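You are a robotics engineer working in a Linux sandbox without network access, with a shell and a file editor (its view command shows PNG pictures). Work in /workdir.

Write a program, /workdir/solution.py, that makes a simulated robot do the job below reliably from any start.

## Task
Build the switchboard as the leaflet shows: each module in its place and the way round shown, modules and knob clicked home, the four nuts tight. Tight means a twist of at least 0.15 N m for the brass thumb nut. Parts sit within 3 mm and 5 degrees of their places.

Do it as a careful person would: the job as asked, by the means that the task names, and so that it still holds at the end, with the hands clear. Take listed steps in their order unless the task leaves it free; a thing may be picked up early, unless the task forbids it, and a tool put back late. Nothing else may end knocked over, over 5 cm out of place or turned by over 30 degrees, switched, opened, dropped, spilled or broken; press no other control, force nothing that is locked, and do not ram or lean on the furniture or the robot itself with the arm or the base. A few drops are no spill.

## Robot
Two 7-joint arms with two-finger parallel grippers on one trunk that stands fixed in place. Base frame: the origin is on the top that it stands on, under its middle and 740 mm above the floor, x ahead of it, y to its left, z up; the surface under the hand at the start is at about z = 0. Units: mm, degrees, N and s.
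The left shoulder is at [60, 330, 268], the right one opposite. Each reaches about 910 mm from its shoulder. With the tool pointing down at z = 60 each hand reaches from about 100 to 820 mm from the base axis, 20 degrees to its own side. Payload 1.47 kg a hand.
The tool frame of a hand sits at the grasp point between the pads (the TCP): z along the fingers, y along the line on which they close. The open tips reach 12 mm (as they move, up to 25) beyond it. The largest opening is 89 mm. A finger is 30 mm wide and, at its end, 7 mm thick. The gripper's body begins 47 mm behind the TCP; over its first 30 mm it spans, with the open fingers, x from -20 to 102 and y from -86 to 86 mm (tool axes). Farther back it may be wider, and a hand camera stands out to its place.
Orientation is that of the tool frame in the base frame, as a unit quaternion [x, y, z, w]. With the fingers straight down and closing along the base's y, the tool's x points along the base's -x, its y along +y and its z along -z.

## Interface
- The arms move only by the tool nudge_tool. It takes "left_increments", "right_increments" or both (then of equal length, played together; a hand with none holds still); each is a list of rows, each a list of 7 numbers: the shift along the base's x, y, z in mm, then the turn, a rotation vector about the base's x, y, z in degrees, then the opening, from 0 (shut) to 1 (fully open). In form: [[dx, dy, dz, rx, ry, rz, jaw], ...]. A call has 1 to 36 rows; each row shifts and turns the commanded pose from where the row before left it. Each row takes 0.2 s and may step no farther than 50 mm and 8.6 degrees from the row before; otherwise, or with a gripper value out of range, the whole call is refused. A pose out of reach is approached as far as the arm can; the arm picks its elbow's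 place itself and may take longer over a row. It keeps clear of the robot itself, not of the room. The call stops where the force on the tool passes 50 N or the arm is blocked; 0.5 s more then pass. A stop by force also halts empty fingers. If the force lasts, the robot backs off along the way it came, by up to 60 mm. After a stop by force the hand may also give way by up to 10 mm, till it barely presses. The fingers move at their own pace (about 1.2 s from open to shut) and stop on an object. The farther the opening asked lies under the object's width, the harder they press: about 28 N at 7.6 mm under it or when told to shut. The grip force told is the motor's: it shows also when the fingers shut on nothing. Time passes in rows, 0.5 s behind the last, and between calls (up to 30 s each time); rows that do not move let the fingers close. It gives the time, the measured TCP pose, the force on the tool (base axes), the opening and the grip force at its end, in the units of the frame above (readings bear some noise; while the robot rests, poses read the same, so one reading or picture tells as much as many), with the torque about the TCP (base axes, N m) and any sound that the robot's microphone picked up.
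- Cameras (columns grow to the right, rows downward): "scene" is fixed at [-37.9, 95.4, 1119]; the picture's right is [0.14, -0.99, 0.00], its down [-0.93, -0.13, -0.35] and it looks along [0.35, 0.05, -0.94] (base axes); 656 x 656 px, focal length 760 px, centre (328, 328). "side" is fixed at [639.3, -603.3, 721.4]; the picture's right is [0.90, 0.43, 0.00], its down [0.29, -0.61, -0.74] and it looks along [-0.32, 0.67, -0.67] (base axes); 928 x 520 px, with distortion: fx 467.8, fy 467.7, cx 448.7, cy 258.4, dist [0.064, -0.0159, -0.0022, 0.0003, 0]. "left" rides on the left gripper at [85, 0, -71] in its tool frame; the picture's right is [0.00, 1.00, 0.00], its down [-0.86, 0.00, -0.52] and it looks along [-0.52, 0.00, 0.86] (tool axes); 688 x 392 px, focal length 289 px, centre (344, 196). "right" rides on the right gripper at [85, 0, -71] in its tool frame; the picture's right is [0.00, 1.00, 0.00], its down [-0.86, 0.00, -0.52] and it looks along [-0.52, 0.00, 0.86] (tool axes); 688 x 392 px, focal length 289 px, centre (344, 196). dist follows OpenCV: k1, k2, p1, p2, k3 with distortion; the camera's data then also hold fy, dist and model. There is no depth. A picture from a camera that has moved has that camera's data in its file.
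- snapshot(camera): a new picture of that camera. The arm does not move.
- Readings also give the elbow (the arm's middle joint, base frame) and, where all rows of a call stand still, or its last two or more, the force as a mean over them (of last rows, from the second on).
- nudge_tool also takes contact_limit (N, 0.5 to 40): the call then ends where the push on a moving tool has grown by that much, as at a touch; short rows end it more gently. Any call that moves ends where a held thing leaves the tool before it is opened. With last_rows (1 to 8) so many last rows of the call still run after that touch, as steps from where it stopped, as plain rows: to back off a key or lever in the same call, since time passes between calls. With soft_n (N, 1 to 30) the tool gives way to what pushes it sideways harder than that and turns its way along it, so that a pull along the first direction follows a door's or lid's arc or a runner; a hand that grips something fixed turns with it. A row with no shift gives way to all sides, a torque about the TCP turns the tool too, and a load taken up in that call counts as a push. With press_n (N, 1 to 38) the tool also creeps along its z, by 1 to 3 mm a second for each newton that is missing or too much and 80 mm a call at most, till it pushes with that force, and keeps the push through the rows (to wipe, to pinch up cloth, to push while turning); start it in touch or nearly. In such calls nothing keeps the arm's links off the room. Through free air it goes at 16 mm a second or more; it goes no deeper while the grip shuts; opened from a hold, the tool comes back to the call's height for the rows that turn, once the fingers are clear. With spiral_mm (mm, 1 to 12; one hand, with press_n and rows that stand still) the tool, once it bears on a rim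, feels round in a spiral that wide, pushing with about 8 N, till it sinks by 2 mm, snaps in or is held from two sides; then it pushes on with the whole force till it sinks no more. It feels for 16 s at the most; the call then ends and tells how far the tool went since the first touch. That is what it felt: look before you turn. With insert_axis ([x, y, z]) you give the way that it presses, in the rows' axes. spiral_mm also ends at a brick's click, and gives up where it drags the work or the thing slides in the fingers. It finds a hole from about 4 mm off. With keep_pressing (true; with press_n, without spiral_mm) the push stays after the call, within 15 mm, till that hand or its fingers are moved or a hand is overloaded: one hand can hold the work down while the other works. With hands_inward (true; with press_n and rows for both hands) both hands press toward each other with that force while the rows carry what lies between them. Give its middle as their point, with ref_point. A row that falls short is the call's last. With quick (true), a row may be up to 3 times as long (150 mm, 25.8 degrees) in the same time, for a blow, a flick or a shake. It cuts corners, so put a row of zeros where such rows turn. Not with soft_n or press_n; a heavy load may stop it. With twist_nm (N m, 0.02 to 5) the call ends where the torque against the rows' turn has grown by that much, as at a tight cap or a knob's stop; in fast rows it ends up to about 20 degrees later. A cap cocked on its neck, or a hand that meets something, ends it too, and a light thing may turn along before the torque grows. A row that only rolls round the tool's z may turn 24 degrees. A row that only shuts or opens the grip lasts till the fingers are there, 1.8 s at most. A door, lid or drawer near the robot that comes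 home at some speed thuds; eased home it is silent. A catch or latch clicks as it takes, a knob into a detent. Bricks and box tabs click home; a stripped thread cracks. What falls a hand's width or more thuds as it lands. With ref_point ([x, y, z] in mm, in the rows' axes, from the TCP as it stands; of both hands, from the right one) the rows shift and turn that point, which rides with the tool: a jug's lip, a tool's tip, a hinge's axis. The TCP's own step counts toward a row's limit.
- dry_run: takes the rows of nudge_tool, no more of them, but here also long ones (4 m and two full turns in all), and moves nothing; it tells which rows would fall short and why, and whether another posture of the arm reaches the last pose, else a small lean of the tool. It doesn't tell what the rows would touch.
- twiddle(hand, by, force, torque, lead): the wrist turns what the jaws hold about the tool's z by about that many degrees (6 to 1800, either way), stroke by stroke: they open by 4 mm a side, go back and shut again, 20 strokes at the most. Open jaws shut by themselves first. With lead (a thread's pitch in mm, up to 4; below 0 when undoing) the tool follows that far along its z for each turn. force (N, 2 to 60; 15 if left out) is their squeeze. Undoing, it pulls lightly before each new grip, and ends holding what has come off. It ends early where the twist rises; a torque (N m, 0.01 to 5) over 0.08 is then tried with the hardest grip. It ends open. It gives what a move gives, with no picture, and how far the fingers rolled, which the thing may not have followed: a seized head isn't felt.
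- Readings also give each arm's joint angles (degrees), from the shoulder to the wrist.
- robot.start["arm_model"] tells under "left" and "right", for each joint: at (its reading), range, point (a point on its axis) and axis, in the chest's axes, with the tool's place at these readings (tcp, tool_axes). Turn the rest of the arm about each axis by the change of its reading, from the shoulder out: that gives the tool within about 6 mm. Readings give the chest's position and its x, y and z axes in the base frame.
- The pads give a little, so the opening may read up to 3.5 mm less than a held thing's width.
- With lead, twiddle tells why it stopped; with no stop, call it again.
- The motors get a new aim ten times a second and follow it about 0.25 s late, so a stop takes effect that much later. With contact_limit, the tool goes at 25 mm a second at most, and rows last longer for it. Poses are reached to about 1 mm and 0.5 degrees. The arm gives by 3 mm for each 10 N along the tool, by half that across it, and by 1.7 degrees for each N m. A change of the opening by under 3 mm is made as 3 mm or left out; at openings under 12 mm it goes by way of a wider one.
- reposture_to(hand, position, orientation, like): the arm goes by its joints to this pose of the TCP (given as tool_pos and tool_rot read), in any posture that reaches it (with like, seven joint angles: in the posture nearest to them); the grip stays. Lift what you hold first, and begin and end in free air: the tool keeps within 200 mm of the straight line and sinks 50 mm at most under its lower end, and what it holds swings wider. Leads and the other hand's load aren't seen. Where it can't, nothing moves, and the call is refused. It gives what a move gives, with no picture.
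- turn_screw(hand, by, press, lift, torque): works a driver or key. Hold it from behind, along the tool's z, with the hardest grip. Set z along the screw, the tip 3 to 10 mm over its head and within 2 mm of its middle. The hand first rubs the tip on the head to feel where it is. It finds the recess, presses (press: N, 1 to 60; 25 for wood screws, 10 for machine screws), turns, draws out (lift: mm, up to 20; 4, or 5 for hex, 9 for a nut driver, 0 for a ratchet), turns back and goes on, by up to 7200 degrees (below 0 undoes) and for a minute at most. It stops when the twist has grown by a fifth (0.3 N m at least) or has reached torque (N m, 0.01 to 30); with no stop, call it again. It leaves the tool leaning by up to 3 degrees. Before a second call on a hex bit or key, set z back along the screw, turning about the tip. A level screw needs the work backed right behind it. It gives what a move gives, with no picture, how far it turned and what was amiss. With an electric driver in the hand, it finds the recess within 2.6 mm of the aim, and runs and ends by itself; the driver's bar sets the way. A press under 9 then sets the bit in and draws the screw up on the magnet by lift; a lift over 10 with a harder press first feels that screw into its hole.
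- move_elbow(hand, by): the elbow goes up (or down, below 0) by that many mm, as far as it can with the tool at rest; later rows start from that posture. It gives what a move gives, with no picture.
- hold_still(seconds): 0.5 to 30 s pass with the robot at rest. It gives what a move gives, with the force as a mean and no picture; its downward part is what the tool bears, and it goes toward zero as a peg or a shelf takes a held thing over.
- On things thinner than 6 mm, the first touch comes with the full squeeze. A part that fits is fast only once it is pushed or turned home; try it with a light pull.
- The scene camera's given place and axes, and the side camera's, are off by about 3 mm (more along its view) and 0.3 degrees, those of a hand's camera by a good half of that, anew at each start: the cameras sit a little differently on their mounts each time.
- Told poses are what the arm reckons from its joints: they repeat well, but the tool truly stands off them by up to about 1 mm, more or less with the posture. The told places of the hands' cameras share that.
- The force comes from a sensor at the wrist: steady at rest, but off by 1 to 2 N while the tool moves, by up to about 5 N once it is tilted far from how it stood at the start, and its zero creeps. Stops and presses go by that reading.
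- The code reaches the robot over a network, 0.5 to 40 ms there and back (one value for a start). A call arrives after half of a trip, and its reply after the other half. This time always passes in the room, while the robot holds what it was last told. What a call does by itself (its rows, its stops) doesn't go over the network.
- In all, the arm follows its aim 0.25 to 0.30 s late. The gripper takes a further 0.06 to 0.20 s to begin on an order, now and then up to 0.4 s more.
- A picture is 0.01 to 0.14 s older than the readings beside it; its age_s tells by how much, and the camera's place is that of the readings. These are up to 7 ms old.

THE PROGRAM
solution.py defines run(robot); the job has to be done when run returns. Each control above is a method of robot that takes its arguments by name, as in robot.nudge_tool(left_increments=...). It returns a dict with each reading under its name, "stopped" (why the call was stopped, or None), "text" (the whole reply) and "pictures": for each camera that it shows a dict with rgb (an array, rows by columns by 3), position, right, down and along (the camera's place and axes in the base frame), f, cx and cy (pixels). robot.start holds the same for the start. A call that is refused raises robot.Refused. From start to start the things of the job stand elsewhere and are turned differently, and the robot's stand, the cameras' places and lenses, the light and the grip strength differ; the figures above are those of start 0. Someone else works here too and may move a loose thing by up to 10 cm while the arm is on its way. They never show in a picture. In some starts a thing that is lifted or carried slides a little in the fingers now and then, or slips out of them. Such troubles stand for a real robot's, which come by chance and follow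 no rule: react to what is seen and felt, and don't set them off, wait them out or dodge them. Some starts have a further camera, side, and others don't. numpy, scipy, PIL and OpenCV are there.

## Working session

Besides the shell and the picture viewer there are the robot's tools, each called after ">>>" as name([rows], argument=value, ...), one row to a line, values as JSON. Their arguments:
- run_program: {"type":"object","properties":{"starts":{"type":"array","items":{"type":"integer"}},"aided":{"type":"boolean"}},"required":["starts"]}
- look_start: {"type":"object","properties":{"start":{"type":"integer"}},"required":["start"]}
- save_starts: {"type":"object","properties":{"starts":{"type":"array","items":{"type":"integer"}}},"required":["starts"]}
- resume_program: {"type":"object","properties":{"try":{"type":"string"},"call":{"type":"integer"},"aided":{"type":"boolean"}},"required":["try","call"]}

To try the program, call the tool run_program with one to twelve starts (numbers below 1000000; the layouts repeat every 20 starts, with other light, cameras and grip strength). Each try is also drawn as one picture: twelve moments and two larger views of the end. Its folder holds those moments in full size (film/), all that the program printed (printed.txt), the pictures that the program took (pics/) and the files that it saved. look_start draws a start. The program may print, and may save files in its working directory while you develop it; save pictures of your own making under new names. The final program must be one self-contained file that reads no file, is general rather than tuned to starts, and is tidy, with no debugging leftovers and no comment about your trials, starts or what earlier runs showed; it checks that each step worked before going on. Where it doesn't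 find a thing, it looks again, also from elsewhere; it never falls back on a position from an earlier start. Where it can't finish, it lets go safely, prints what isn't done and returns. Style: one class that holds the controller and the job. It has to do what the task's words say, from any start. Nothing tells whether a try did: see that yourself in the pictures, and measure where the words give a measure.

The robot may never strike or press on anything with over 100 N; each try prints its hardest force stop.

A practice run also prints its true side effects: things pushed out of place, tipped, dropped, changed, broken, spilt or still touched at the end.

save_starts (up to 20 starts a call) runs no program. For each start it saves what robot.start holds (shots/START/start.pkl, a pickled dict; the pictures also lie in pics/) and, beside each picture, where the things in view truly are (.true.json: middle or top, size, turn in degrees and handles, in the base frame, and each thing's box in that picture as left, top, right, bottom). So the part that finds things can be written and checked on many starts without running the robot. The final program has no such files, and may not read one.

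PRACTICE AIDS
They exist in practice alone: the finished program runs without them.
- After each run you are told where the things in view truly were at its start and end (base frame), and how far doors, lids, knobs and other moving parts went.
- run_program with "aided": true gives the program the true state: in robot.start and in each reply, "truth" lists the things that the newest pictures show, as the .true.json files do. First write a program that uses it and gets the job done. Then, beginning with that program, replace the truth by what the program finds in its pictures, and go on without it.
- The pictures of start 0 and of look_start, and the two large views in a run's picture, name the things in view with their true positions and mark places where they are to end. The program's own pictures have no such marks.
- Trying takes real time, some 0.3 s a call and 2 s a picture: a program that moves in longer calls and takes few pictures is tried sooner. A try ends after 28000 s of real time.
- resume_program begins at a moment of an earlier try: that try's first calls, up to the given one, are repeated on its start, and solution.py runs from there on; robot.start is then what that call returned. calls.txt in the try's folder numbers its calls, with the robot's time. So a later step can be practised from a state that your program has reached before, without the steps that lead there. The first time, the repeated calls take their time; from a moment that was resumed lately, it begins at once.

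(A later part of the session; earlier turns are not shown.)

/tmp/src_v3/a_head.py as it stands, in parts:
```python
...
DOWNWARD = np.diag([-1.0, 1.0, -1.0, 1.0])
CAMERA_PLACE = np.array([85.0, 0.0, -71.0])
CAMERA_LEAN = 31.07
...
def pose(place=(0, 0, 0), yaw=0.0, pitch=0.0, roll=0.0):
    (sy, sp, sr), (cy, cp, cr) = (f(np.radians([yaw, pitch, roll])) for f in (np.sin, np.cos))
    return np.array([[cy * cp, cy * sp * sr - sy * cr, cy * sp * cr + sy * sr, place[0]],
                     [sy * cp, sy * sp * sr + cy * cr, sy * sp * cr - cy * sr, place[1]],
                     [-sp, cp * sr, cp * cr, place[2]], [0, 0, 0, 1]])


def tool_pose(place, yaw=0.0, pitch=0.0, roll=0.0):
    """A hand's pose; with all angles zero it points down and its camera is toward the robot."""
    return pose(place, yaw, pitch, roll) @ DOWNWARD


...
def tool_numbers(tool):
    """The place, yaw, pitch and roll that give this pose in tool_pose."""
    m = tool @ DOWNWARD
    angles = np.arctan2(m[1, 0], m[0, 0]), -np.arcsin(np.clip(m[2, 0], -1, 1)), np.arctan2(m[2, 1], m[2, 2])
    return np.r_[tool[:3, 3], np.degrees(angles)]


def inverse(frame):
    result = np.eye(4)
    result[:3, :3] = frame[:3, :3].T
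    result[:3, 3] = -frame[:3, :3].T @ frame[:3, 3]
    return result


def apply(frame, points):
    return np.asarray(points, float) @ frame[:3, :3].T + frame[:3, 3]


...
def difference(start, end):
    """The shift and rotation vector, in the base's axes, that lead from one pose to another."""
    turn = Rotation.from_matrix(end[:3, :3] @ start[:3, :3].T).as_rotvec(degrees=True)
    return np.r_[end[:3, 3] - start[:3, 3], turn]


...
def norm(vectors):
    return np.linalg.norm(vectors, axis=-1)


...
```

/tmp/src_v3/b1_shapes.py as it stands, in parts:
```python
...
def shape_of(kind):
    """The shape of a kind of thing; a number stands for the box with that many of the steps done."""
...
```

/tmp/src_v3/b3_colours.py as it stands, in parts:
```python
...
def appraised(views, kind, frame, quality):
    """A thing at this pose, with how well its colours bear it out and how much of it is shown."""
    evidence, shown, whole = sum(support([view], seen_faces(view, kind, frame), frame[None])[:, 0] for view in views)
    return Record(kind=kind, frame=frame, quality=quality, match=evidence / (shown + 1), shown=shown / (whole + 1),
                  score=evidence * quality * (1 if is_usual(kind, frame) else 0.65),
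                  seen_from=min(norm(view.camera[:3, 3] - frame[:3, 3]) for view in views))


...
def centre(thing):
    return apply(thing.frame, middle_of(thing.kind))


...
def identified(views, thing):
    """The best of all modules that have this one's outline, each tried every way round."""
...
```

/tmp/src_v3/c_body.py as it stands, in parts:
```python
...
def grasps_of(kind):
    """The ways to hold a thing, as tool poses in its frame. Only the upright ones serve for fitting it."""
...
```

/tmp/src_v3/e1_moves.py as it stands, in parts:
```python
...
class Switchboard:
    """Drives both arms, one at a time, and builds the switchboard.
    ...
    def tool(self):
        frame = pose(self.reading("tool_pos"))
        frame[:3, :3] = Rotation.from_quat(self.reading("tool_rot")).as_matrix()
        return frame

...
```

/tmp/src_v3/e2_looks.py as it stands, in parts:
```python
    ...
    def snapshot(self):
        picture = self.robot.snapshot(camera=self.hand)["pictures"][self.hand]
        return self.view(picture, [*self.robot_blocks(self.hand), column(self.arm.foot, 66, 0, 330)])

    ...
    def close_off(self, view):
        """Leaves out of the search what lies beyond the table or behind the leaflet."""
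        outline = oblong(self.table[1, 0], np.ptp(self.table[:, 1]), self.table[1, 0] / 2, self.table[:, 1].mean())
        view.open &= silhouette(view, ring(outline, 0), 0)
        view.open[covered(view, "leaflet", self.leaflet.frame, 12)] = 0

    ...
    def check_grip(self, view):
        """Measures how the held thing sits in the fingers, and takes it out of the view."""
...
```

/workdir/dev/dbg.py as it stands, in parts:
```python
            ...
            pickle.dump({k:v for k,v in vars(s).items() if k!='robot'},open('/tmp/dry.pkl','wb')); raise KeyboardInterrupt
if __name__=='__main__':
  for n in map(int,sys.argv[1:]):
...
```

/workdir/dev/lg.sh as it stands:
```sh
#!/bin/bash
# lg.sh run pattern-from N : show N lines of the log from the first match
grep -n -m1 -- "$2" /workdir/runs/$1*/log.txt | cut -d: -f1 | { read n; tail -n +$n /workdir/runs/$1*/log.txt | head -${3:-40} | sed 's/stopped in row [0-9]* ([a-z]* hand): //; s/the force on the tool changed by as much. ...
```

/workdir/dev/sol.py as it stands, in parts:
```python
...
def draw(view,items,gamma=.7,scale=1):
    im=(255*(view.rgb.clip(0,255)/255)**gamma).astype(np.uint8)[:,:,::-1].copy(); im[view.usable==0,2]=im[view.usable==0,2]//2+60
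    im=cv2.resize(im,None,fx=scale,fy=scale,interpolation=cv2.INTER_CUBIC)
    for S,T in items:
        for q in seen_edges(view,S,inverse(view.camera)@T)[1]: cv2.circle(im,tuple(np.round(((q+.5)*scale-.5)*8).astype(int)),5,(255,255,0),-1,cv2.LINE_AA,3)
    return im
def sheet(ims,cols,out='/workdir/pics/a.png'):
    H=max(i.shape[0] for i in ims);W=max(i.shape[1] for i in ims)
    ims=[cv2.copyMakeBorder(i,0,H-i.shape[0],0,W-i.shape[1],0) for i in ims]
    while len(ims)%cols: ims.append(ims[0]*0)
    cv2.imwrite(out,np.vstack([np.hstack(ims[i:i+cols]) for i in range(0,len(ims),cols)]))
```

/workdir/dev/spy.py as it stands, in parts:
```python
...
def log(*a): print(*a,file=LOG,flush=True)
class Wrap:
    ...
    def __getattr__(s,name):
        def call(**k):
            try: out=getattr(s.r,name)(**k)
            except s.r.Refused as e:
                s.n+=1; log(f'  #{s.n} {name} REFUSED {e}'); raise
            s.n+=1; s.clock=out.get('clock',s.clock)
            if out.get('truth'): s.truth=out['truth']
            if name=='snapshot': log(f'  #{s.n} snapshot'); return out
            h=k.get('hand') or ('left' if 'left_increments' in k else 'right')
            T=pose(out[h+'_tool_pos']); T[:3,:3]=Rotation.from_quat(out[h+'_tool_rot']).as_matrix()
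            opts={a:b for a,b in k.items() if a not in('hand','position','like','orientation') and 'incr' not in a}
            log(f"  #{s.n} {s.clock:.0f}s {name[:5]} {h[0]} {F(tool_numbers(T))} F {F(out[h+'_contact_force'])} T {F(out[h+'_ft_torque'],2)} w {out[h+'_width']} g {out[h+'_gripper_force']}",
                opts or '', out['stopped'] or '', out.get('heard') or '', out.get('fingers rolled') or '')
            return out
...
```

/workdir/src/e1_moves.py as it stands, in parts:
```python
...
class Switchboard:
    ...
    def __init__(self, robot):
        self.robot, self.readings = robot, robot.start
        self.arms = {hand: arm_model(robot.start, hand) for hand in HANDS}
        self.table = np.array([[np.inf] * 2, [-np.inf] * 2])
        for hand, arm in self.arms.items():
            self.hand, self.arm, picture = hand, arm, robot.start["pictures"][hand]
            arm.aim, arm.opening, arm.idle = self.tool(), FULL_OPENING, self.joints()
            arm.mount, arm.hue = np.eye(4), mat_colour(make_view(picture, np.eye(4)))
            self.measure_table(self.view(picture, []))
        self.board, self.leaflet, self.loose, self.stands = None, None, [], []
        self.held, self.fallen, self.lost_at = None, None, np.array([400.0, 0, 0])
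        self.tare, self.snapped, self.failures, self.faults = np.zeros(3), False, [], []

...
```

```bash
cd /workdir; cat runs/023_start4/pics/004_left.json; echo; cat > dev/rp.py <<'E'
"""replay of a look: s,pic=scene(run,call)"""
from sol import *
import json,re,__main__
from PIL import Image
def load(f):
    d=json.load(open(f[:-4]+'.json')); d['rgb']=np.array(Image.open(f).convert('RGB')); return d
class R:
    class Refused(Exception): pass
def scene(run,call):
    d=f'/workdir/runs/{run}'; L=open(d+'/log.txt').read().split('\n')
    snaps=[int(l.split()[0][1:]) for l in L if l.endswith(' snapshot')]
    f=sorted(glob.glob(d+'/pics/*.png'),key=lambda f:int(os.path.basename(f).split('_')[0]))[4:][snaps.index(call)]
    pic=load(f); hand=f.split('_')[-1][:-4]
    s=Switchboard.__new__(Switchboard); s.robot=R(); s.robot.snapshot=lambda camera:{'pictures':{camera:pic}}
    if os.path.exists(d+'/looks.pkl'):
        vars(s).update(pickle.loads(pickle.load(open(d+'/looks.pkl','rb'))[call])); s.arm=s.arms[s.hand]; return s,pic
    n=max(k for k in (int(g.split('_')[-1][:-4]) for g in glob.glob(d+'/state_*.pkl')) if k<call)
    vars(s).update(pickle.load(open(f'{d}/state_{n}.pkl','rb'))); s.hand=hand; s.arm=s.arms[hand]
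    i=L.index(f'  #{call} snapshot'); prev=[l for l in L[:i] if ' F ' in l][-1]; w=float(prev.split(' w ')[1].split()[0])
    cam=pose(pic['position']); cam[:3,:3]=Rotation.from_matrix(np.c_[pic['right'],pic['down'],pic['along']]).as_matrix()
    c=pose(CAMERA_PLACE); a=np.radians(CAMERA_LEAN); c[:3,:3]=np.array([[0,1,0],[-np.cos(a),0,-np.sin(a)],[-np.sin(a),0,np.cos(a)]]).T
    v=[float(x) for x in prev.split(' F ')[0].split()[-6:]]; T=tool_pose(v[:3],*v[3:])
    s.readings={hand+'_tool_pos':T[:3,3],hand+'_tool_rot':Rotation.from_matrix(T[:3,:3]).as_quat(),hand+'_width':w}; s.arm.aim=T
    g=[l for l in L[i:i+12] if l.startswith('    grip')]
    if float(prev.split(' g ')[1].split()[0])>10 and w>5 and g:
        j=max(k for k in range(i) if L[k].startswith('  move')); mv=L[j]
        tool0=[float(x) for x in mv.split('from')[1].split('to')[0].split()]; T0=tool_pose(tool0[:3],*tool0[3:])
        part=min(s.loose,key=lambda t:norm(centre(t)[:2]-apply(T0,(0,0,20))[:2]))
        gr=min(grasps_of(part.kind),key=lambda q:norm(difference(part.frame@q.tool,T0)))
        s.loose=[t for t in s.loose if t is not part]; s.held=Record(kind=part.kind,grasp=gr,grip=inverse(gr.tool),origin=part.frame)
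    return s,pic
def show(t): return f"{t.kind} {tool_numbers(t.frame@DOWNWARD).round(1)} q {t.quality:.2f} m {t.match:.2f} shown {t.shown:.2f} from {t.seen_from:.0f}"
if __name__=='__main__':
    ims=[]
    for a in sys.argv[1:]:
        run,call=a.split(':'); s,pic=scene(run,int(call)); v=s.snapshot(); items=[]
        if s.held:
            try: s.check_grip(v)
            except RuntimeError as e: print(e)
            items.append((shape_of(s.held.kind),s.tool()@s.held.grip))
        s.close_off(v); b=s.board; now=appraised([v],b.kind,b.frame,b.quality); print(a,s.held and s.held.kind,show(now)); now=identified([v],b); print('   ->',show(now))
        ims.append(draw(v,items+[(shape_of(b.kind),now.frame)],scale=1.25))
    sheet(ims,2)
E
grep -n -B3 -m1 "board wasn't seen" runs/023_start{0,1,7,9,11,13}/log.txt | grep snapshot; grep -B3 "board wasn't seen" runs/023_start1/log.txt | grep snapshot | tr '\n' ' '
```

```text
{"position": [489.1, 315.7, 299.9], "right": [0.0006, -1.0, 0.0034], "down": [-1.0, -0.0006, 0.0003], "along": [-0.0003, -0.0034, -1.0], "f": 289.4, "cx": 344.0, "cy": 196.0, "age_s": 0.046}
runs/023_start0/log.txt-1023-  #807 snapshot
runs/023_start1/log.txt-149-  #92 snapshot
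runs/023_start7/log.txt-692-  #519 snapshot
runs/023_start9/log.txt-912-  #724 snapshot
runs/023_start11/log.txt-106-  #70 snapshot
runs/023_start13/log.txt-897-  #709 snapshot
  #92 snapshot   #106 snapshot   #120 snapshot   #916 snapshot   #930 snapshot   #944 snapshot 
```

```bash
cd /workdir/dev; export OMP_NUM_THREADS=1 OPENBLAS_NUM_THREADS=1; python3 rp.py 023_start4:70 023_start1:92 023_start0:807 023_start9:724 023_start13:709 023_start7:519
```

```text
023_start4:70 grid 0 [280.8 -58.1   0.   97.2  -0.    0. ] q 0.59 m 0.40 shown 0.27 from 200
   -> 0 [280.7 -58.2   0.   96.8  -0.    0. ] q 0.49 m 0.40 shown 0.27 from 200
023_start1:92 grid 0 [ 352.   185.1    0.  -141.1   -0.     0. ] q 0.70 m 0.40 shown 0.18 from 193
   -> 0 [ 352.2  184.9    0.  -141.2   -0.     0. ] q 0.75 m 0.39 shown 0.18 from 193
023_start0:807 nut 15 [310.8 223.4   0.   66.8  -0.    0. ] q 0.59 m 0.84 shown 0.08 from 192
   -> 15 [311.2 223.9   0.   66.7  -0.    0. ] q 0.55 m 0.85 shown 0.08 from 192
023_start9:724 nut 16 [ 245.3    3.7    0.  -103.7   -0.     0. ] q 0.35 m 0.49 shown 0.10 from 204
   -> 16 [ 241.6    4.5    0.  -103.5   -0.     0. ] q 0.58 m 0.57 shown 0.10 from 202
023_start13:709 nut 15 [315.2 241.    0.   72.4  -0.    0. ] q 0.55 m 0.86 shown 0.08 from 192
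   -> 15 [316.  241.1   0.   72.3  -0.    0. ] q 0.62 m 0.86 shown 0.08 from 192
023_start7:519 rocker 10 [273.  125.8   0.   43.1  -0.    0. ] q 0.58 m -0.06 shown 0.18 from 199
   -> 10 [274.1 122.4   0.   44.6  -0.    0. ] q 0.05 m -0.05 shown 0.17 from 200
```

View /workdir/pics/a.png

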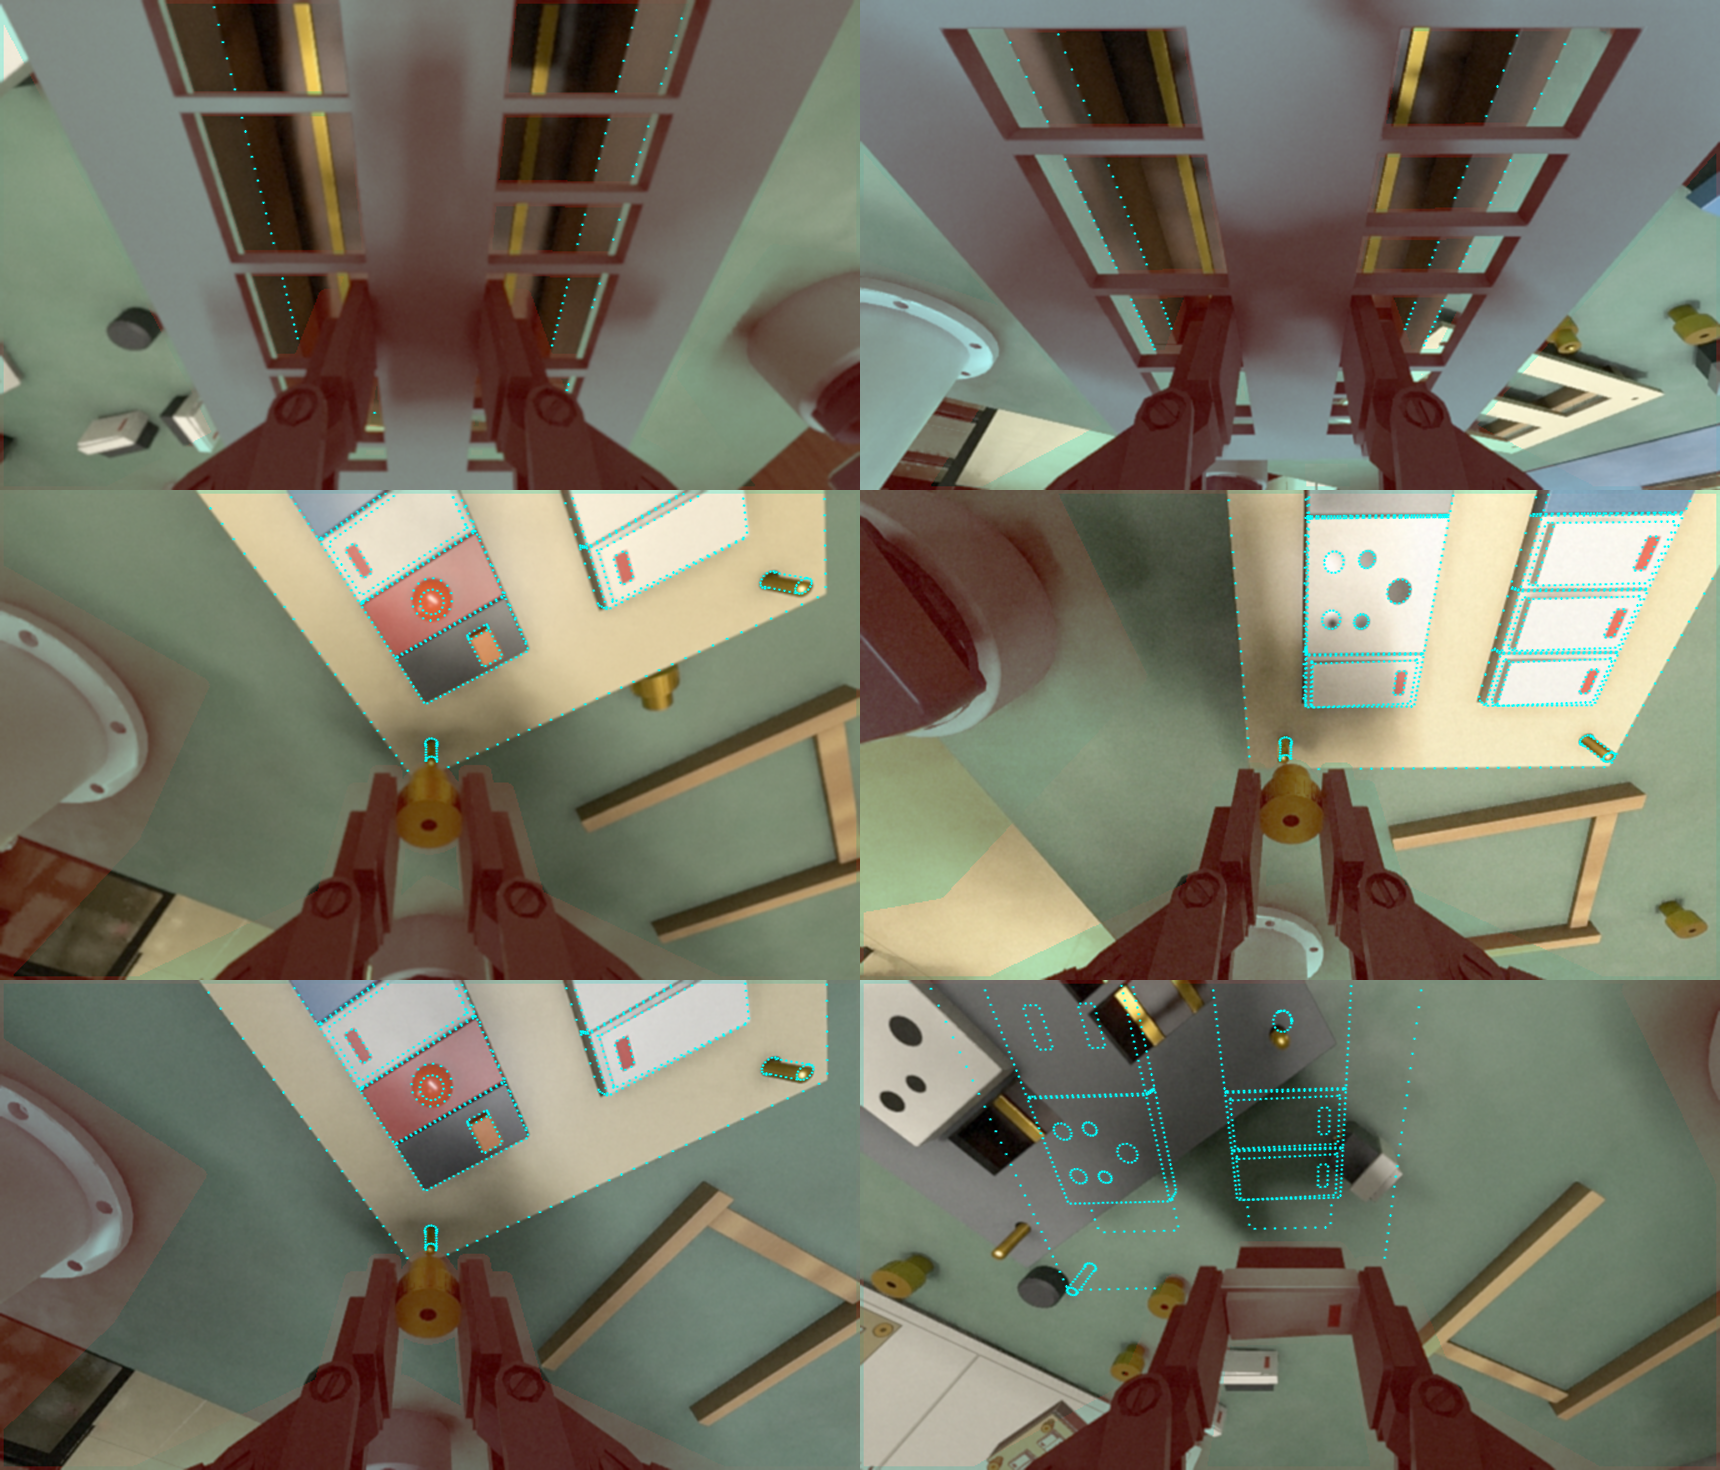

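```bash
cd /workdir; grep -E "^STEP" runs/023_start7/log.txt | sed -n '14,22p'; grep -n "#49[0-9] \|#50[0-9] \|#51[0-1] " runs/023_start7/log.txt | head -1; dev/lg.sh 023_start7 '#478 ' 48 160
```

```text
STEP 7 rocker after call 322 cpu 42
STEP 8 rocker after call 357 cpu 42
STEP 8 rocker after call 372 cpu 44
STEP 9 rocker after call 409 cpu 46
STEP 9 rocker after call 424 cpu 47
STEP 10 rocker after call 495 cpu 59
STEP 10 rocker after call 511 cpu 63
STEP 10 rocker after call 525 cpu 66
STEP 10 rocker after call 539 cpu 69
656:  #490 676s nudge l 289.1 196.0 103.7 43.3 -0.4 -0.0 F 0.1 0.0 -0.5 T 0.01 0.02 -0.02 w 0.0 g 21.3    
  #478 664s nudge l 291.0 188.2 79.0 43.4 0.3 -0.4 F -0.2 0.1 -0.3 T -0.02 -0.03 -0.02 w 46.4 g 27.3
  #479 665s nudge l 291.0 188.2 79.0 43.4 0.3 -0.4 F -0.1 -0.2 -0.1 T 0.02 -0.02 -0.02 w 53.7 g 0.0
  #480 666s nudge l 291.0 189.2 103.2 43.3 -0.0 -0.3 F 0.0 -0.2 -0.2 T 0.02 0.02 -0.02 w 53.7 g 0.0
  #481 667s nudge l 291.2 188.7 102.8 43.4 -0.1 -0.3 F 0.2 0.0 -0.3 T 0.01 0.05 -0.02 w 0.0 g 20.8
  #482 668s nudge l 290.7 194.0 101.6 43.3 -0.3 0.1 F 0.0 -0.3 -0.4 T 0.06 0.01 -0.02 w 0.0 g 21.3
  #483 670s nudge l 291.4 193.7 79.6 43.3 -0.3 0.1 F 0.1 0.1 -0.5 T -0.01 0.02 -0.02 w 0.0 g 21.4 {'contact_limit': 3}
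  #484 670s nudge l 291.4 193.6 79.7 43.3 -0.3 0.1 F 0.1 -0.2 -0.6 T 0.03 0.02 -0.02 w 0.0 g 21.2
  #485 671s nudge l 290.9 194.1 103.6 43.3 -0.4 0.1 F 0.1 0.2 -0.3 T -0.01 0.02 -0.02 w 0.0 g 21.7
  #486 672s nudge l 290.9 194.2 103.4 43.3 -0.3 0.1 F -0.3 0.0 -0.3 T 0.02 -0.03 -0.02 w 0.0 g 21.2
  #487 673s nudge l 289.1 196.2 101.2 43.3 -0.3 0.1 F -0.1 -0.1 -0.4 T 0.04 0.00 -0.01 w 0.0 g 20.9
  #488 675s nudge l 289.4 195.8 79.2 43.3 -0.3 0.1 F 0.0 -0.2 -0.4 T 0.04 0.02 0.00 w 0.0 g 21.2 {'contact_limit': 3}
  #489 675s nudge l 289.6 195.7 79.5 43.3 -0.3 0.1 F 0.2 0.1 -0.3 T 0.01 0.04 0.00 w 0.0 g 20.9
  #490 676s nudge l 289.1 196.0 103.7 43.3 -0.4 -0.0 F 0.1 0.0 -0.5 T 0.01 0.02 -0.02 w 0.0 g 21.3
  #491 677s nudge l 289.1 196.1 103.5 43.3 -0.3 0.1 F -0.1 -0.1 -0.6 T 0.02 0.01 -0.02 w 0.0 g 20.6
  #492 678s nudge l 293.2 191.5 101.3 43.3 -0.3 0.1 F -0.2 0.1 -0.5 T 0.00 -0.01 -0.02 w 0.0 g 22.0
  #493 679s nudge l 293.5 191.3 79.7 43.3 -0.3 0.1 F 0.0 -0.1 -0.2 T 0.02 0.00 0.00 w 0.0 g 21.2 {'contact_limit': 3}
  #494 680s nudge l 293.2 191.4 79.4 43.3 -0.3 0.1 F -0.1 0.0 -0.4 T 0.02 -0.01 0.00 w 0.0 g 20.9
  #495 681s nudge l 292.2 191.3 134.6 43.3 -0.7 0.1 F -0.2 -0.1 -0.7 T 0.02 -0.02 -0.02 w 0.0 g 21.3
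STEP 10 rocker after call 495 cpu 59
  move right cost 2.37 put from 542 -296 30 163 -24 0 to 549 -237 31 -60 60 0
  #496 686s repos l 210.2 529.6 449.8 -126.5 -0.3 -0.0 F 0.4 0.1 -0.3 T 0.00 0.07 -0.02 w 0.0 g 21.4
  #497 687s nudge r 241.6 -501.7 450.3 136.8 -0.3 0.1 F 0.1 0.2 0.3 T -0.03 0.00 0.00 w 57.6 g 0.0
  #498 690s repos r 541.1 -296.2 110.2 163.2 -23.7 0.1 F -0.3 0.5 -0.1 T -0.04 -0.04 0.03 w 57.6 g 0.1
  #499 snapshot
    rocker at 518.0 -281.3 9.0 163.0 -83.7 0.0 q 0.61 m 0.47 from 188 err -0.8 -1.0 -0.3 yaw 0.0 tilt 83
  #500 693s nudge r 545.6 -289.3 69.7 163.1 -23.8 0.3 F -0.6 0.4 -0.4 T -0.02 -0.05 0.02 w 57.6 g 0.1
  #501 695s nudge r 545.5 -289.9 29.3 163.1 -23.8 0.3 F -0.5 0.4 -0.4 T -0.02 -0.06 0.02 w 57.6 g 0.1 {'contact_limit': 6}
  #502 697s nudge r 545.8 -289.8 29.8 163.2 -23.7 0.1 F -0.5 0.4 0.0 T -0.03 -0.06 0.02 w 44.9 g 27.0
  #503 699s nudge r 544.9 -290.0 109.6 163.1 -23.8 0.3 F -0.4 0.7 -0.7 T -0.07 -0.03 0.03 w 44.9 g 27.6
  #504 703s repos r 548.7 -237.1 110.9 -60.2 60.1 0.0 F -0.5 1.3 -0.9 T 0.01 0.00 0.01 w 44.9 g 27.4
  #505 snapshot
    grip 0.6 0.8 1.1 0.1 1.0 0.2 part z -17.3 0.8 31.5 err 0.3 1.3 0.1 yaw -0.2 tilt 1
  #506 705s nudge r 548.5 -237.7 111.6 -59.2 59.3 0.6 F -0.4 1.2 -1.1 T 0.03 0.02 0.02 w 44.9 g 27.9
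  #507 706s nudge r 549.0 -238.1 61.7 -59.8 58.9 0.3 F -0.4 1.2 -0.8 T 0.00 0.00 0.01 w 44.9 g 27.4
  #508 709s nudge r 548.5 -237.8 31.2 -59.6 59.1 0.5 F -0.8 1.2 -0.6 T 0.04 0.01 0.01 w 44.9 g 26.9 {'contact_limit': 3} TOUCH
  #509 709s nudge r 548.5 -237.8 31.2 -59.6 59.1 0.5 F -0.4 1.2 -0.8 T 0.05 0.02 0.00 w 44.9 g 27.3
  #510 710s nudge r 548.5 -237.8 31.2 -59.6 59.1 0.5 F -0.5 1.1 -0.8 T 0.04 0.00 0.00 w 58.1 g 0.0
  #511 712s nudge r 547.8 -237.8 111.2 -59.8 59.0 0.2 F -0.4 1.4 -1.3 T 0.06 0.05 0.04 w 58.1 g 0.1
STEP 10 rocker after call 511 cpu 63
  move right cost 1.19 fit from 540 -222 44 -60 -0 0 to 305 207 72 43 -0 0
  #512 714s repos r 540.0 -221.8 124.6 -59.8 -0.1 0.1 F 0.3 0.4 0.1 T -0.06 0.03 0.00 w 58.1 g 0.1
  #513 snapshot
    rocker at 540.4 -222.0 0.0 -60.2 -0.0 0.0 q 0.78 m 0.92 from 214 err 0.4 1.0 -0.0 yaw -0.2 tilt 0
  #514 715s nudge r 540.2 -221.8 84.2 -59.8 -0.1 -0.1 F 0.4 0.4 0.5 T -0.06 0.05 0.00 w 58.1 g 0.1
  #515 718s nudge r 540.4 -222.6 45.3 -59.8 -0.1 0.1 F 0.1 0.4 0.2 T -0.05 0.02 0.01 w 58.1 g 0.1 {'contact_limit': 6}
  #516 720s nudge r 540.1 -221.9 45.2 -59.8 -0.1 0.1 F 0.0 0.4 0.3 T -0.05 0.00 0.01 w 44.9 g 27.1
  #517 721s nudge r 540.4 -221.9 124.7 -59.8 -0.1 -0.1 F 0.4 0.3 -0.2 T -0.06 0.06 0.00 w 44.9 g 27.6
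  #518 724s repos r 306.2 206.0 124.9 43.0 -0.1 -0.0 F 0.2 0.3 0.0 T -0.03 0.01 0.00 w 44.9 g 27.0
```

```bash
cd /workdir; dev/lg.sh 023_start7 'STEP 9 rocker after call 424' 34 160; grep -n "    9 at\|    8 at\|    10 at" runs/023_start7/log.txt | cut -c1-130 | head
```

```text
STEP 9 rocker after call 424 cpu 47
  #425 586s repos l 485.1 111.7 175.5 45.4 31.0 0.2 F -0.1 -0.6 -0.3 T 0.06 0.00 -0.02 w 58.1 g 0.0
  #426 snapshot
    nut at 501.6 218.7 -0.0 2.8 -0.0 0.0 q 0.70 m 0.88 from 315 no truth
    knob at 478.5 137.8 0.0 2.2 -0.0 0.0 q 0.77 m 0.84 from 288 err 1.5 1.8 0.0 yaw -91.8 tilt 0
    nut at 341.0 0.9 0.0 17.4 -0.0 0.0 q 0.75 m 0.90 from 318 no truth
    rocker at 459.1 0.6 0.0 -120.0 -0.0 0.0 q 0.70 m 0.69 from 294 err 0.1 2.6 -0.0 yaw 0.0 tilt 0
  #427 593s repos l 348.4 -24.3 175.8 -135.3 31.0 -0.2 F 0.0 0.5 -0.8 T 0.01 -0.03 -0.06 w 58.1 g 0.1
  #428 snapshot
    9 at 274.8 122.6 0.0 43.0 -0.0 0.0 q 0.55 m 0.89 from 322 err 2.8 -0.4 -0.8 yaw 0.0 tilt 0
    nut at 523.5 63.7 0.0 170.7 -0.0 0.0 q 0.79 m 0.89 from 325 no truth
    gone nut 341.0 0.9 0.0
  #429 602s repos l 467.9 185.2 175.3 45.1 31.3 0.2 F 0.1 -0.4 -0.1 T 0.05 0.01 -0.03 w 58.1 g 0.2
  #430 snapshot
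    rocker at 540.3 296.3 9.0 -6.3 -83.7 0.0 q 0.50 m 0.72 from 320 err 2.5 2.0 -0.3 yaw -0.3 tilt 83
    nut at 525.8 65.2 0.0 170.7 -0.0 0.0 q 0.43 m 0.63 from 308 no truth
    nut at 501.3 219.3 -0.0 2.8 -0.0 0.0 q 0.82 m 0.92 from 294 no truth
    knob at 478.1 138.5 0.0 1.9 -0.0 0.0 q 0.86 m 0.85 from 285 err 1.1 2.5 0.0 yaw -92.1 tilt 0
    rocker at 458.8 1.2 0.0 -120.3 -0.0 0.0 q 0.74 m 0.76 from 324 err -0.2 3.2 -0.0 yaw -0.3 tilt 0
    gone nut 420.5 198.6 0.0
  #431 609s repos l 331.8 49.6 175.4 -135.2 31.0 0.1 F 0.0 0.7 -0.8 T -0.02 -0.03 -0.07 w 58.1 g 0.1
  #432 snapshot
    9 at 274.2 123.2 0.0 43.2 -0.0 0.0 q 0.55 m 0.87 from 298 err 2.2 0.2 -0.8 yaw 0.2 tilt 0
    nut at 423.2 199.0 0.0 -151.5 -0.0 0.0 q 0.73 m 0.94 from 314 no truth
  #433 618s repos l 468.2 -49.7 175.8 45.1 31.0 0.0 F -0.5 -0.2 -0.4 T 0.01 -0.04 0.01 w 58.1 g 0.0
  #434 snapshot
    nut at 524.4 67.7 0.0 170.9 -0.0 0.0 q 0.64 m 0.63 from 327 no truth
    rocker at 514.6 -287.3 9.0 163.3 -83.7 0.0 q 0.39 m 0.48 from 353 err -4.2 -6.9 -0.3 yaw 0.3 tilt 83
    rocker at 460.1 -0.1 0.0 -120.4 -0.0 0.0 q 0.79 m 0.84 from 293 err 1.1 1.9 -0.0 yaw -0.4 tilt 0
    nut at 341.6 -0.0 0.0 168.0 -0.0 0.0 q 0.69 m 0.93 from 310 no truth
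  move left cost 1.41 fit from 460 -0 44 -120 -0 0 to 290 189 72 43 -0 0
  #435 625s repos l 460.0 0.4 124.2 -120.3 0.1 0.1 F -0.2 0.1 -0.5 T 0.01 -0.01 -0.02 w 58.1 g 0.0
  #436 snapshot
    9 at 276.4 123.2 0.0 43.1 -0.0 0.0 q 0.52 m 0.84 from 304 err 4.4 0.2 -0.8 yaw 0.1 tilt 0
511:    8 at 273.2 125.3 0.0 43.0 -0.0 0.0 q 0.60 m 0.86 from 207 err 1.2 2.3 -0.8 yaw 0.0 tilt 0
547:    9 at 274.6 123.5 0.0 43.3 -0.0 0.0 q 0.49 m 0.80 from 250 err 2.6 0.5 -0.8 yaw 0.3 tilt 0
556:    9 at 275.4 123.9 0.0 43.3 -0.0 0.0 q 0.50 m 0.81 from 318 err 3.4 0.9 -0.8 yaw 0.3 tilt 0
573:    9 at 274.8 122.6 0.0 43.0 -0.0 0.0 q 0.55 m 0.89 from 322 err 2.8 -0.4 -0.8 yaw 0.0 tilt 0
586:    9 at 274.2 123.2 0.0 43.2 -0.0 0.0 q 0.55 m 0.87 from 298 err 2.2 0.2 -0.8 yaw 0.2 tilt 0
597:    9 at 276.4 123.2 0.0 43.1 -0.0 0.0 q 0.52 m 0.84 from 304 err 4.4 0.2 -0.8 yaw 0.1 tilt 0
606:    9 at 273.0 125.8 0.0 43.1 -0.0 0.0 q 0.58 m 0.89 from 201 err 1.0 2.8 -0.8 yaw 0.1 tilt 0
```

View /workdir/runs/023_start7/film.png

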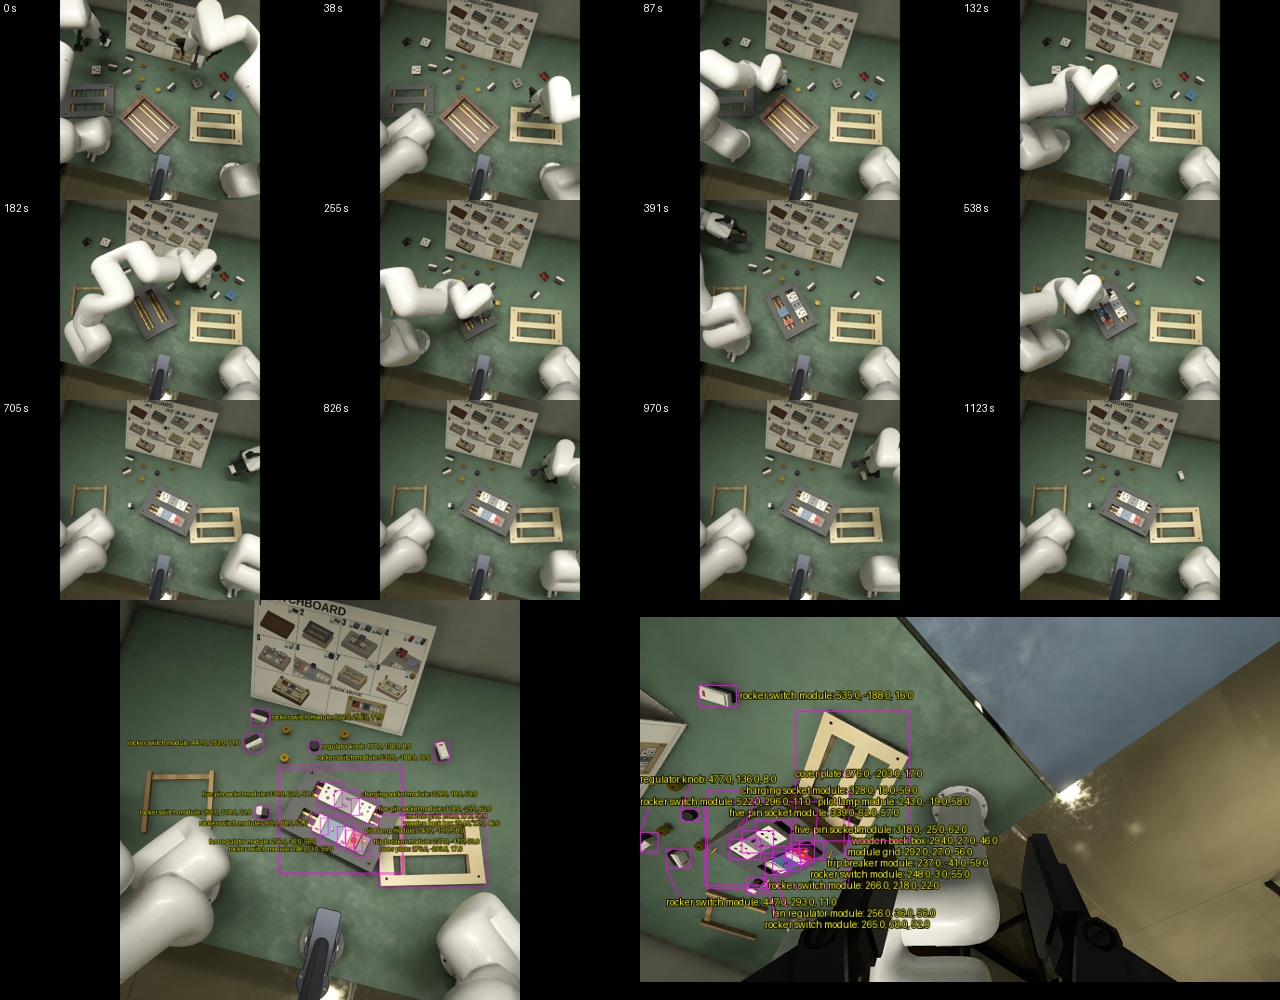

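```bash
cd /workdir; dev/lg.sh 023_start7 '#437 ' 48 150
```

```text
  #437 626s nudge l 460.3 -2.9 84.3 -120.4 0.1 -0.1 F 0.1 -0.4 0.2 T 0.07 0.03 -0.01 w 58.1 g 0.0
  #438 628s nudge l 459.7 -3.3 44.3 -120.4 0.1 -0.1 F 0.1 0.0 -0.1 T 0.01 0.02 -0.01 w 58.1 g 0.1 {'contact_limit': 6}
  #439 630s nudge l 459.6 -3.2 44.3 -120.4 0.1 -0.1 F 0.1 0.0 0.3 T 0.01 0.01 -0.01 w 44.9 g 27.9
  #440 631s nudge l 459.4 -2.6 124.7 -120.4 0.1 -0.1 F 0.2 0.0 -0.9 T 0.01 0.04 -0.01 w 44.9 g 27.6
  #441 636s repos l 292.2 189.1 124.2 43.2 -0.0 0.1 F 0.2 -0.3 -0.5 T 0.07 0.03 -0.01 w 44.9 g 28.0
  #442 snapshot
    9 at 273.0 125.8 0.0 43.1 -0.0 0.0 q 0.58 m 0.89 from 201 err 1.0 2.8 -0.8 yaw 0.1 tilt 0
    rocker at 460.2 305.3 9.0 42.9 -83.7 0.0 q 0.76 m 0.82 from 345 err 1.5 1.5 -0.3 yaw -1.1 tilt 83
    grip -1.0 0.5 -0.2 -0.1 0.1 0.1 part z -1.0 0.5 44.2 err 0.6 1.2 -0.0 yaw 0.0 tilt 0
  #443 637s nudge l 288.7 190.0 124.0 43.2 -0.0 0.1 F 0.1 -0.3 -0.6 T 0.06 0.02 -0.01 w 44.9 g 27.4
  #444 639s nudge l 292.6 187.7 118.8 43.4 0.3 -0.5 F 0.3 0.1 -0.5 T 0.00 0.04 -0.01 w 46.4 g 27.9 {'contact_limit': 3.5} TOUCH
  #445 639s nudge l 291.7 188.5 116.8 43.4 0.3 -0.4 F 0.0 0.2 -0.6 T -0.02 0.00 -0.02 w 46.4 g 27.8
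  #446 640s nudge l 291.8 188.3 115.8 43.4 0.3 -0.4 F 0.1 -0.2 -0.6 T 0.05 0.03 -0.01 w 46.4 g 27.3
  #447 641s nudge l 292.0 188.5 114.6 43.4 0.3 -0.4 F 0.1 -0.1 -0.8 T 0.02 0.03 -0.01 w 46.4 g 27.5
  #448 642s nudge l 291.9 188.3 113.6 43.4 0.3 -0.4 F 0.1 0.2 -0.5 T -0.02 0.02 -0.01 w 46.4 g 27.7
  #449 642s nudge l 291.7 188.4 112.5 43.4 0.3 -0.4 F 0.2 -0.2 -0.5 T 0.03 0.04 -0.02 w 46.4 g 27.5
  #450 643s nudge l 291.8 188.5 111.2 43.4 0.3 -0.4 F 0.1 0.2 -0.4 T -0.02 0.02 -0.01 w 46.4 g 28.4
  #451 644s nudge l 291.5 188.5 110.0 43.4 0.3 -0.4 F -0.1 0.3 -0.4 T -0.05 -0.01 -0.02 w 46.4 g 27.7
  #452 644s nudge l 291.5 188.6 108.9 43.4 0.3 -0.4 F 0.0 0.0 -0.3 T 0.01 0.00 -0.02 w 46.4 g 28.0
  #453 645s nudge l 291.5 188.6 108.0 43.4 0.3 -0.4 F 0.2 -0.2 -0.4 T 0.04 0.03 -0.01 w 46.4 g 27.3
  #454 646s nudge l 291.8 188.5 106.4 43.4 0.3 -0.4 F 0.0 0.1 -0.5 T 0.00 0.01 -0.02 w 46.4 g 27.9
  #455 647s nudge l 291.8 188.6 105.2 43.4 0.3 -0.4 F 0.1 0.0 -0.6 T 0.00 0.02 -0.01 w 46.4 g 27.2
  #456 648s nudge l 291.9 188.6 104.1 43.4 0.3 -0.4 F -0.1 0.1 -0.2 T -0.01 -0.01 -0.01 w 46.4 g 27.9
  #457 648s nudge l 291.6 188.6 103.0 43.4 0.3 -0.4 F -0.1 -0.1 0.0 T 0.03 -0.01 -0.02 w 46.4 g 28.1
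  #458 649s nudge l 291.6 188.6 101.8 43.4 0.3 -0.4 F 0.1 -0.1 -0.5 T 0.02 0.02 -0.01 w 46.4 g 27.5
  #459 650s nudge l 291.9 188.6 100.9 43.4 0.3 -0.4 F -0.1 0.1 -0.5 T 0.00 0.00 -0.02 w 46.4 g 27.8
  #460 650s nudge l 291.8 188.7 99.2 43.4 0.3 -0.4 F -0.2 0.1 -0.2 T 0.00 -0.02 -0.01 w 46.4 g 27.3
  #461 651s nudge l 291.7 188.4 98.2 43.4 0.3 -0.4 F -0.2 0.2 -0.3 T -0.01 -0.02 -0.01 w 46.4 g 28.4
  #462 652s nudge l 291.7 188.6 96.9 43.4 0.3 -0.4 F 0.1 0.0 -0.8 T 0.01 0.03 -0.01 w 46.4 g 27.9
  #463 653s nudge l 291.6 188.5 95.7 43.4 0.3 -0.4 F 0.0 -0.3 -0.3 T 0.05 0.01 -0.01 w 46.4 g 27.4
  #464 654s nudge l 291.6 188.6 94.7 43.4 0.3 -0.4 F 0.0 -0.2 -0.3 T 0.04 0.00 -0.01 w 46.4 g 27.4
  #465 654s nudge l 291.8 188.6 93.2 43.4 0.3 -0.4 F -0.2 -0.2 -0.4 T 0.04 -0.04 -0.02 w 46.4 g 27.7
  #466 655s nudge l 292.0 188.4 92.2 43.4 0.3 -0.4 F 0.0 -0.5 -0.3 T 0.08 -0.01 -0.02 w 46.4 g 27.6
  #467 656s nudge l 291.7 188.7 91.2 43.4 0.3 -0.4 F -0.2 0.1 -0.3 T 0.00 -0.02 -0.01 w 46.4 g 27.9
  #468 656s nudge l 291.8 188.6 89.8 43.4 0.3 -0.4 F 0.0 -0.2 -0.3 T 0.04 0.01 -0.01 w 46.4 g 27.8
  #469 657s nudge l 291.8 188.5 88.6 43.4 0.3 -0.4 F 0.1 0.0 -0.4 T 0.02 0.02 -0.02 w 46.4 g 27.6
  #470 658s nudge l 291.9 188.6 87.7 43.4 0.3 -0.4 F -0.1 -0.1 -0.6 T 0.02 -0.01 -0.02 w 46.4 g 27.9
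  #471 659s nudge l 292.0 188.7 86.0 43.4 0.3 -0.4 F 0.1 0.2 -0.6 T -0.03 0.03 -0.01 w 46.4 g 27.8
  #472 659s nudge l 292.0 188.6 85.2 43.4 0.3 -0.4 F 0.2 0.0 -0.7 T 0.00 0.05 -0.02 w 46.4 g 27.5
  #473 660s nudge l 291.8 188.5 84.0 43.4 0.3 -0.4 F 0.1 -0.2 -0.7 T 0.03 0.03 -0.01 w 46.4 g 27.7
  #474 661s nudge l 292.1 188.6 82.9 43.4 0.3 -0.4 F 0.0 -0.2 -0.9 T 0.04 0.02 -0.02 w 46.4 g 27.9
  #475 662s nudge l 291.8 188.8 81.6 43.4 0.3 -0.4 F 0.2 0.1 -0.7 T -0.01 0.03 -0.02 w 46.4 g 27.6
  #476 662s nudge l 291.7 188.6 80.5 43.4 0.3 -0.4 F 0.0 -0.1 -0.5 T 0.01 0.02 -0.02 w 46.4 g 27.9
  #477 663s nudge l 291.9 188.7 78.8 43.4 0.3 -0.4 F -0.3 0.1 -0.3 T -0.01 -0.04 -0.01 w 46.4 g 28.2
  #478 664s nudge l 291.0 188.2 79.0 43.4 0.3 -0.4 F -0.2 0.1 -0.3 T -0.02 -0.03 -0.02 w 46.4 g 27.3
  #479 665s nudge l 291.0 188.2 79.0 43.4 0.3 -0.4 F -0.1 -0.2 -0.1 T 0.02 -0.02 -0.02 w 53.7 g 0.0
  #480 666s nudge l 291.0 189.2 103.2 43.3 -0.0 -0.3 F 0.0 -0.2 -0.2 T 0.02 0.02 -0.02 w 53.7 g 0.0
  #481 667s nudge l 291.2 188.7 102.8 43.4 -0.1 -0.3 F 0.2 0.0 -0.3 T 0.01 0.05 -0.02 w 0.0 g 20.8
```

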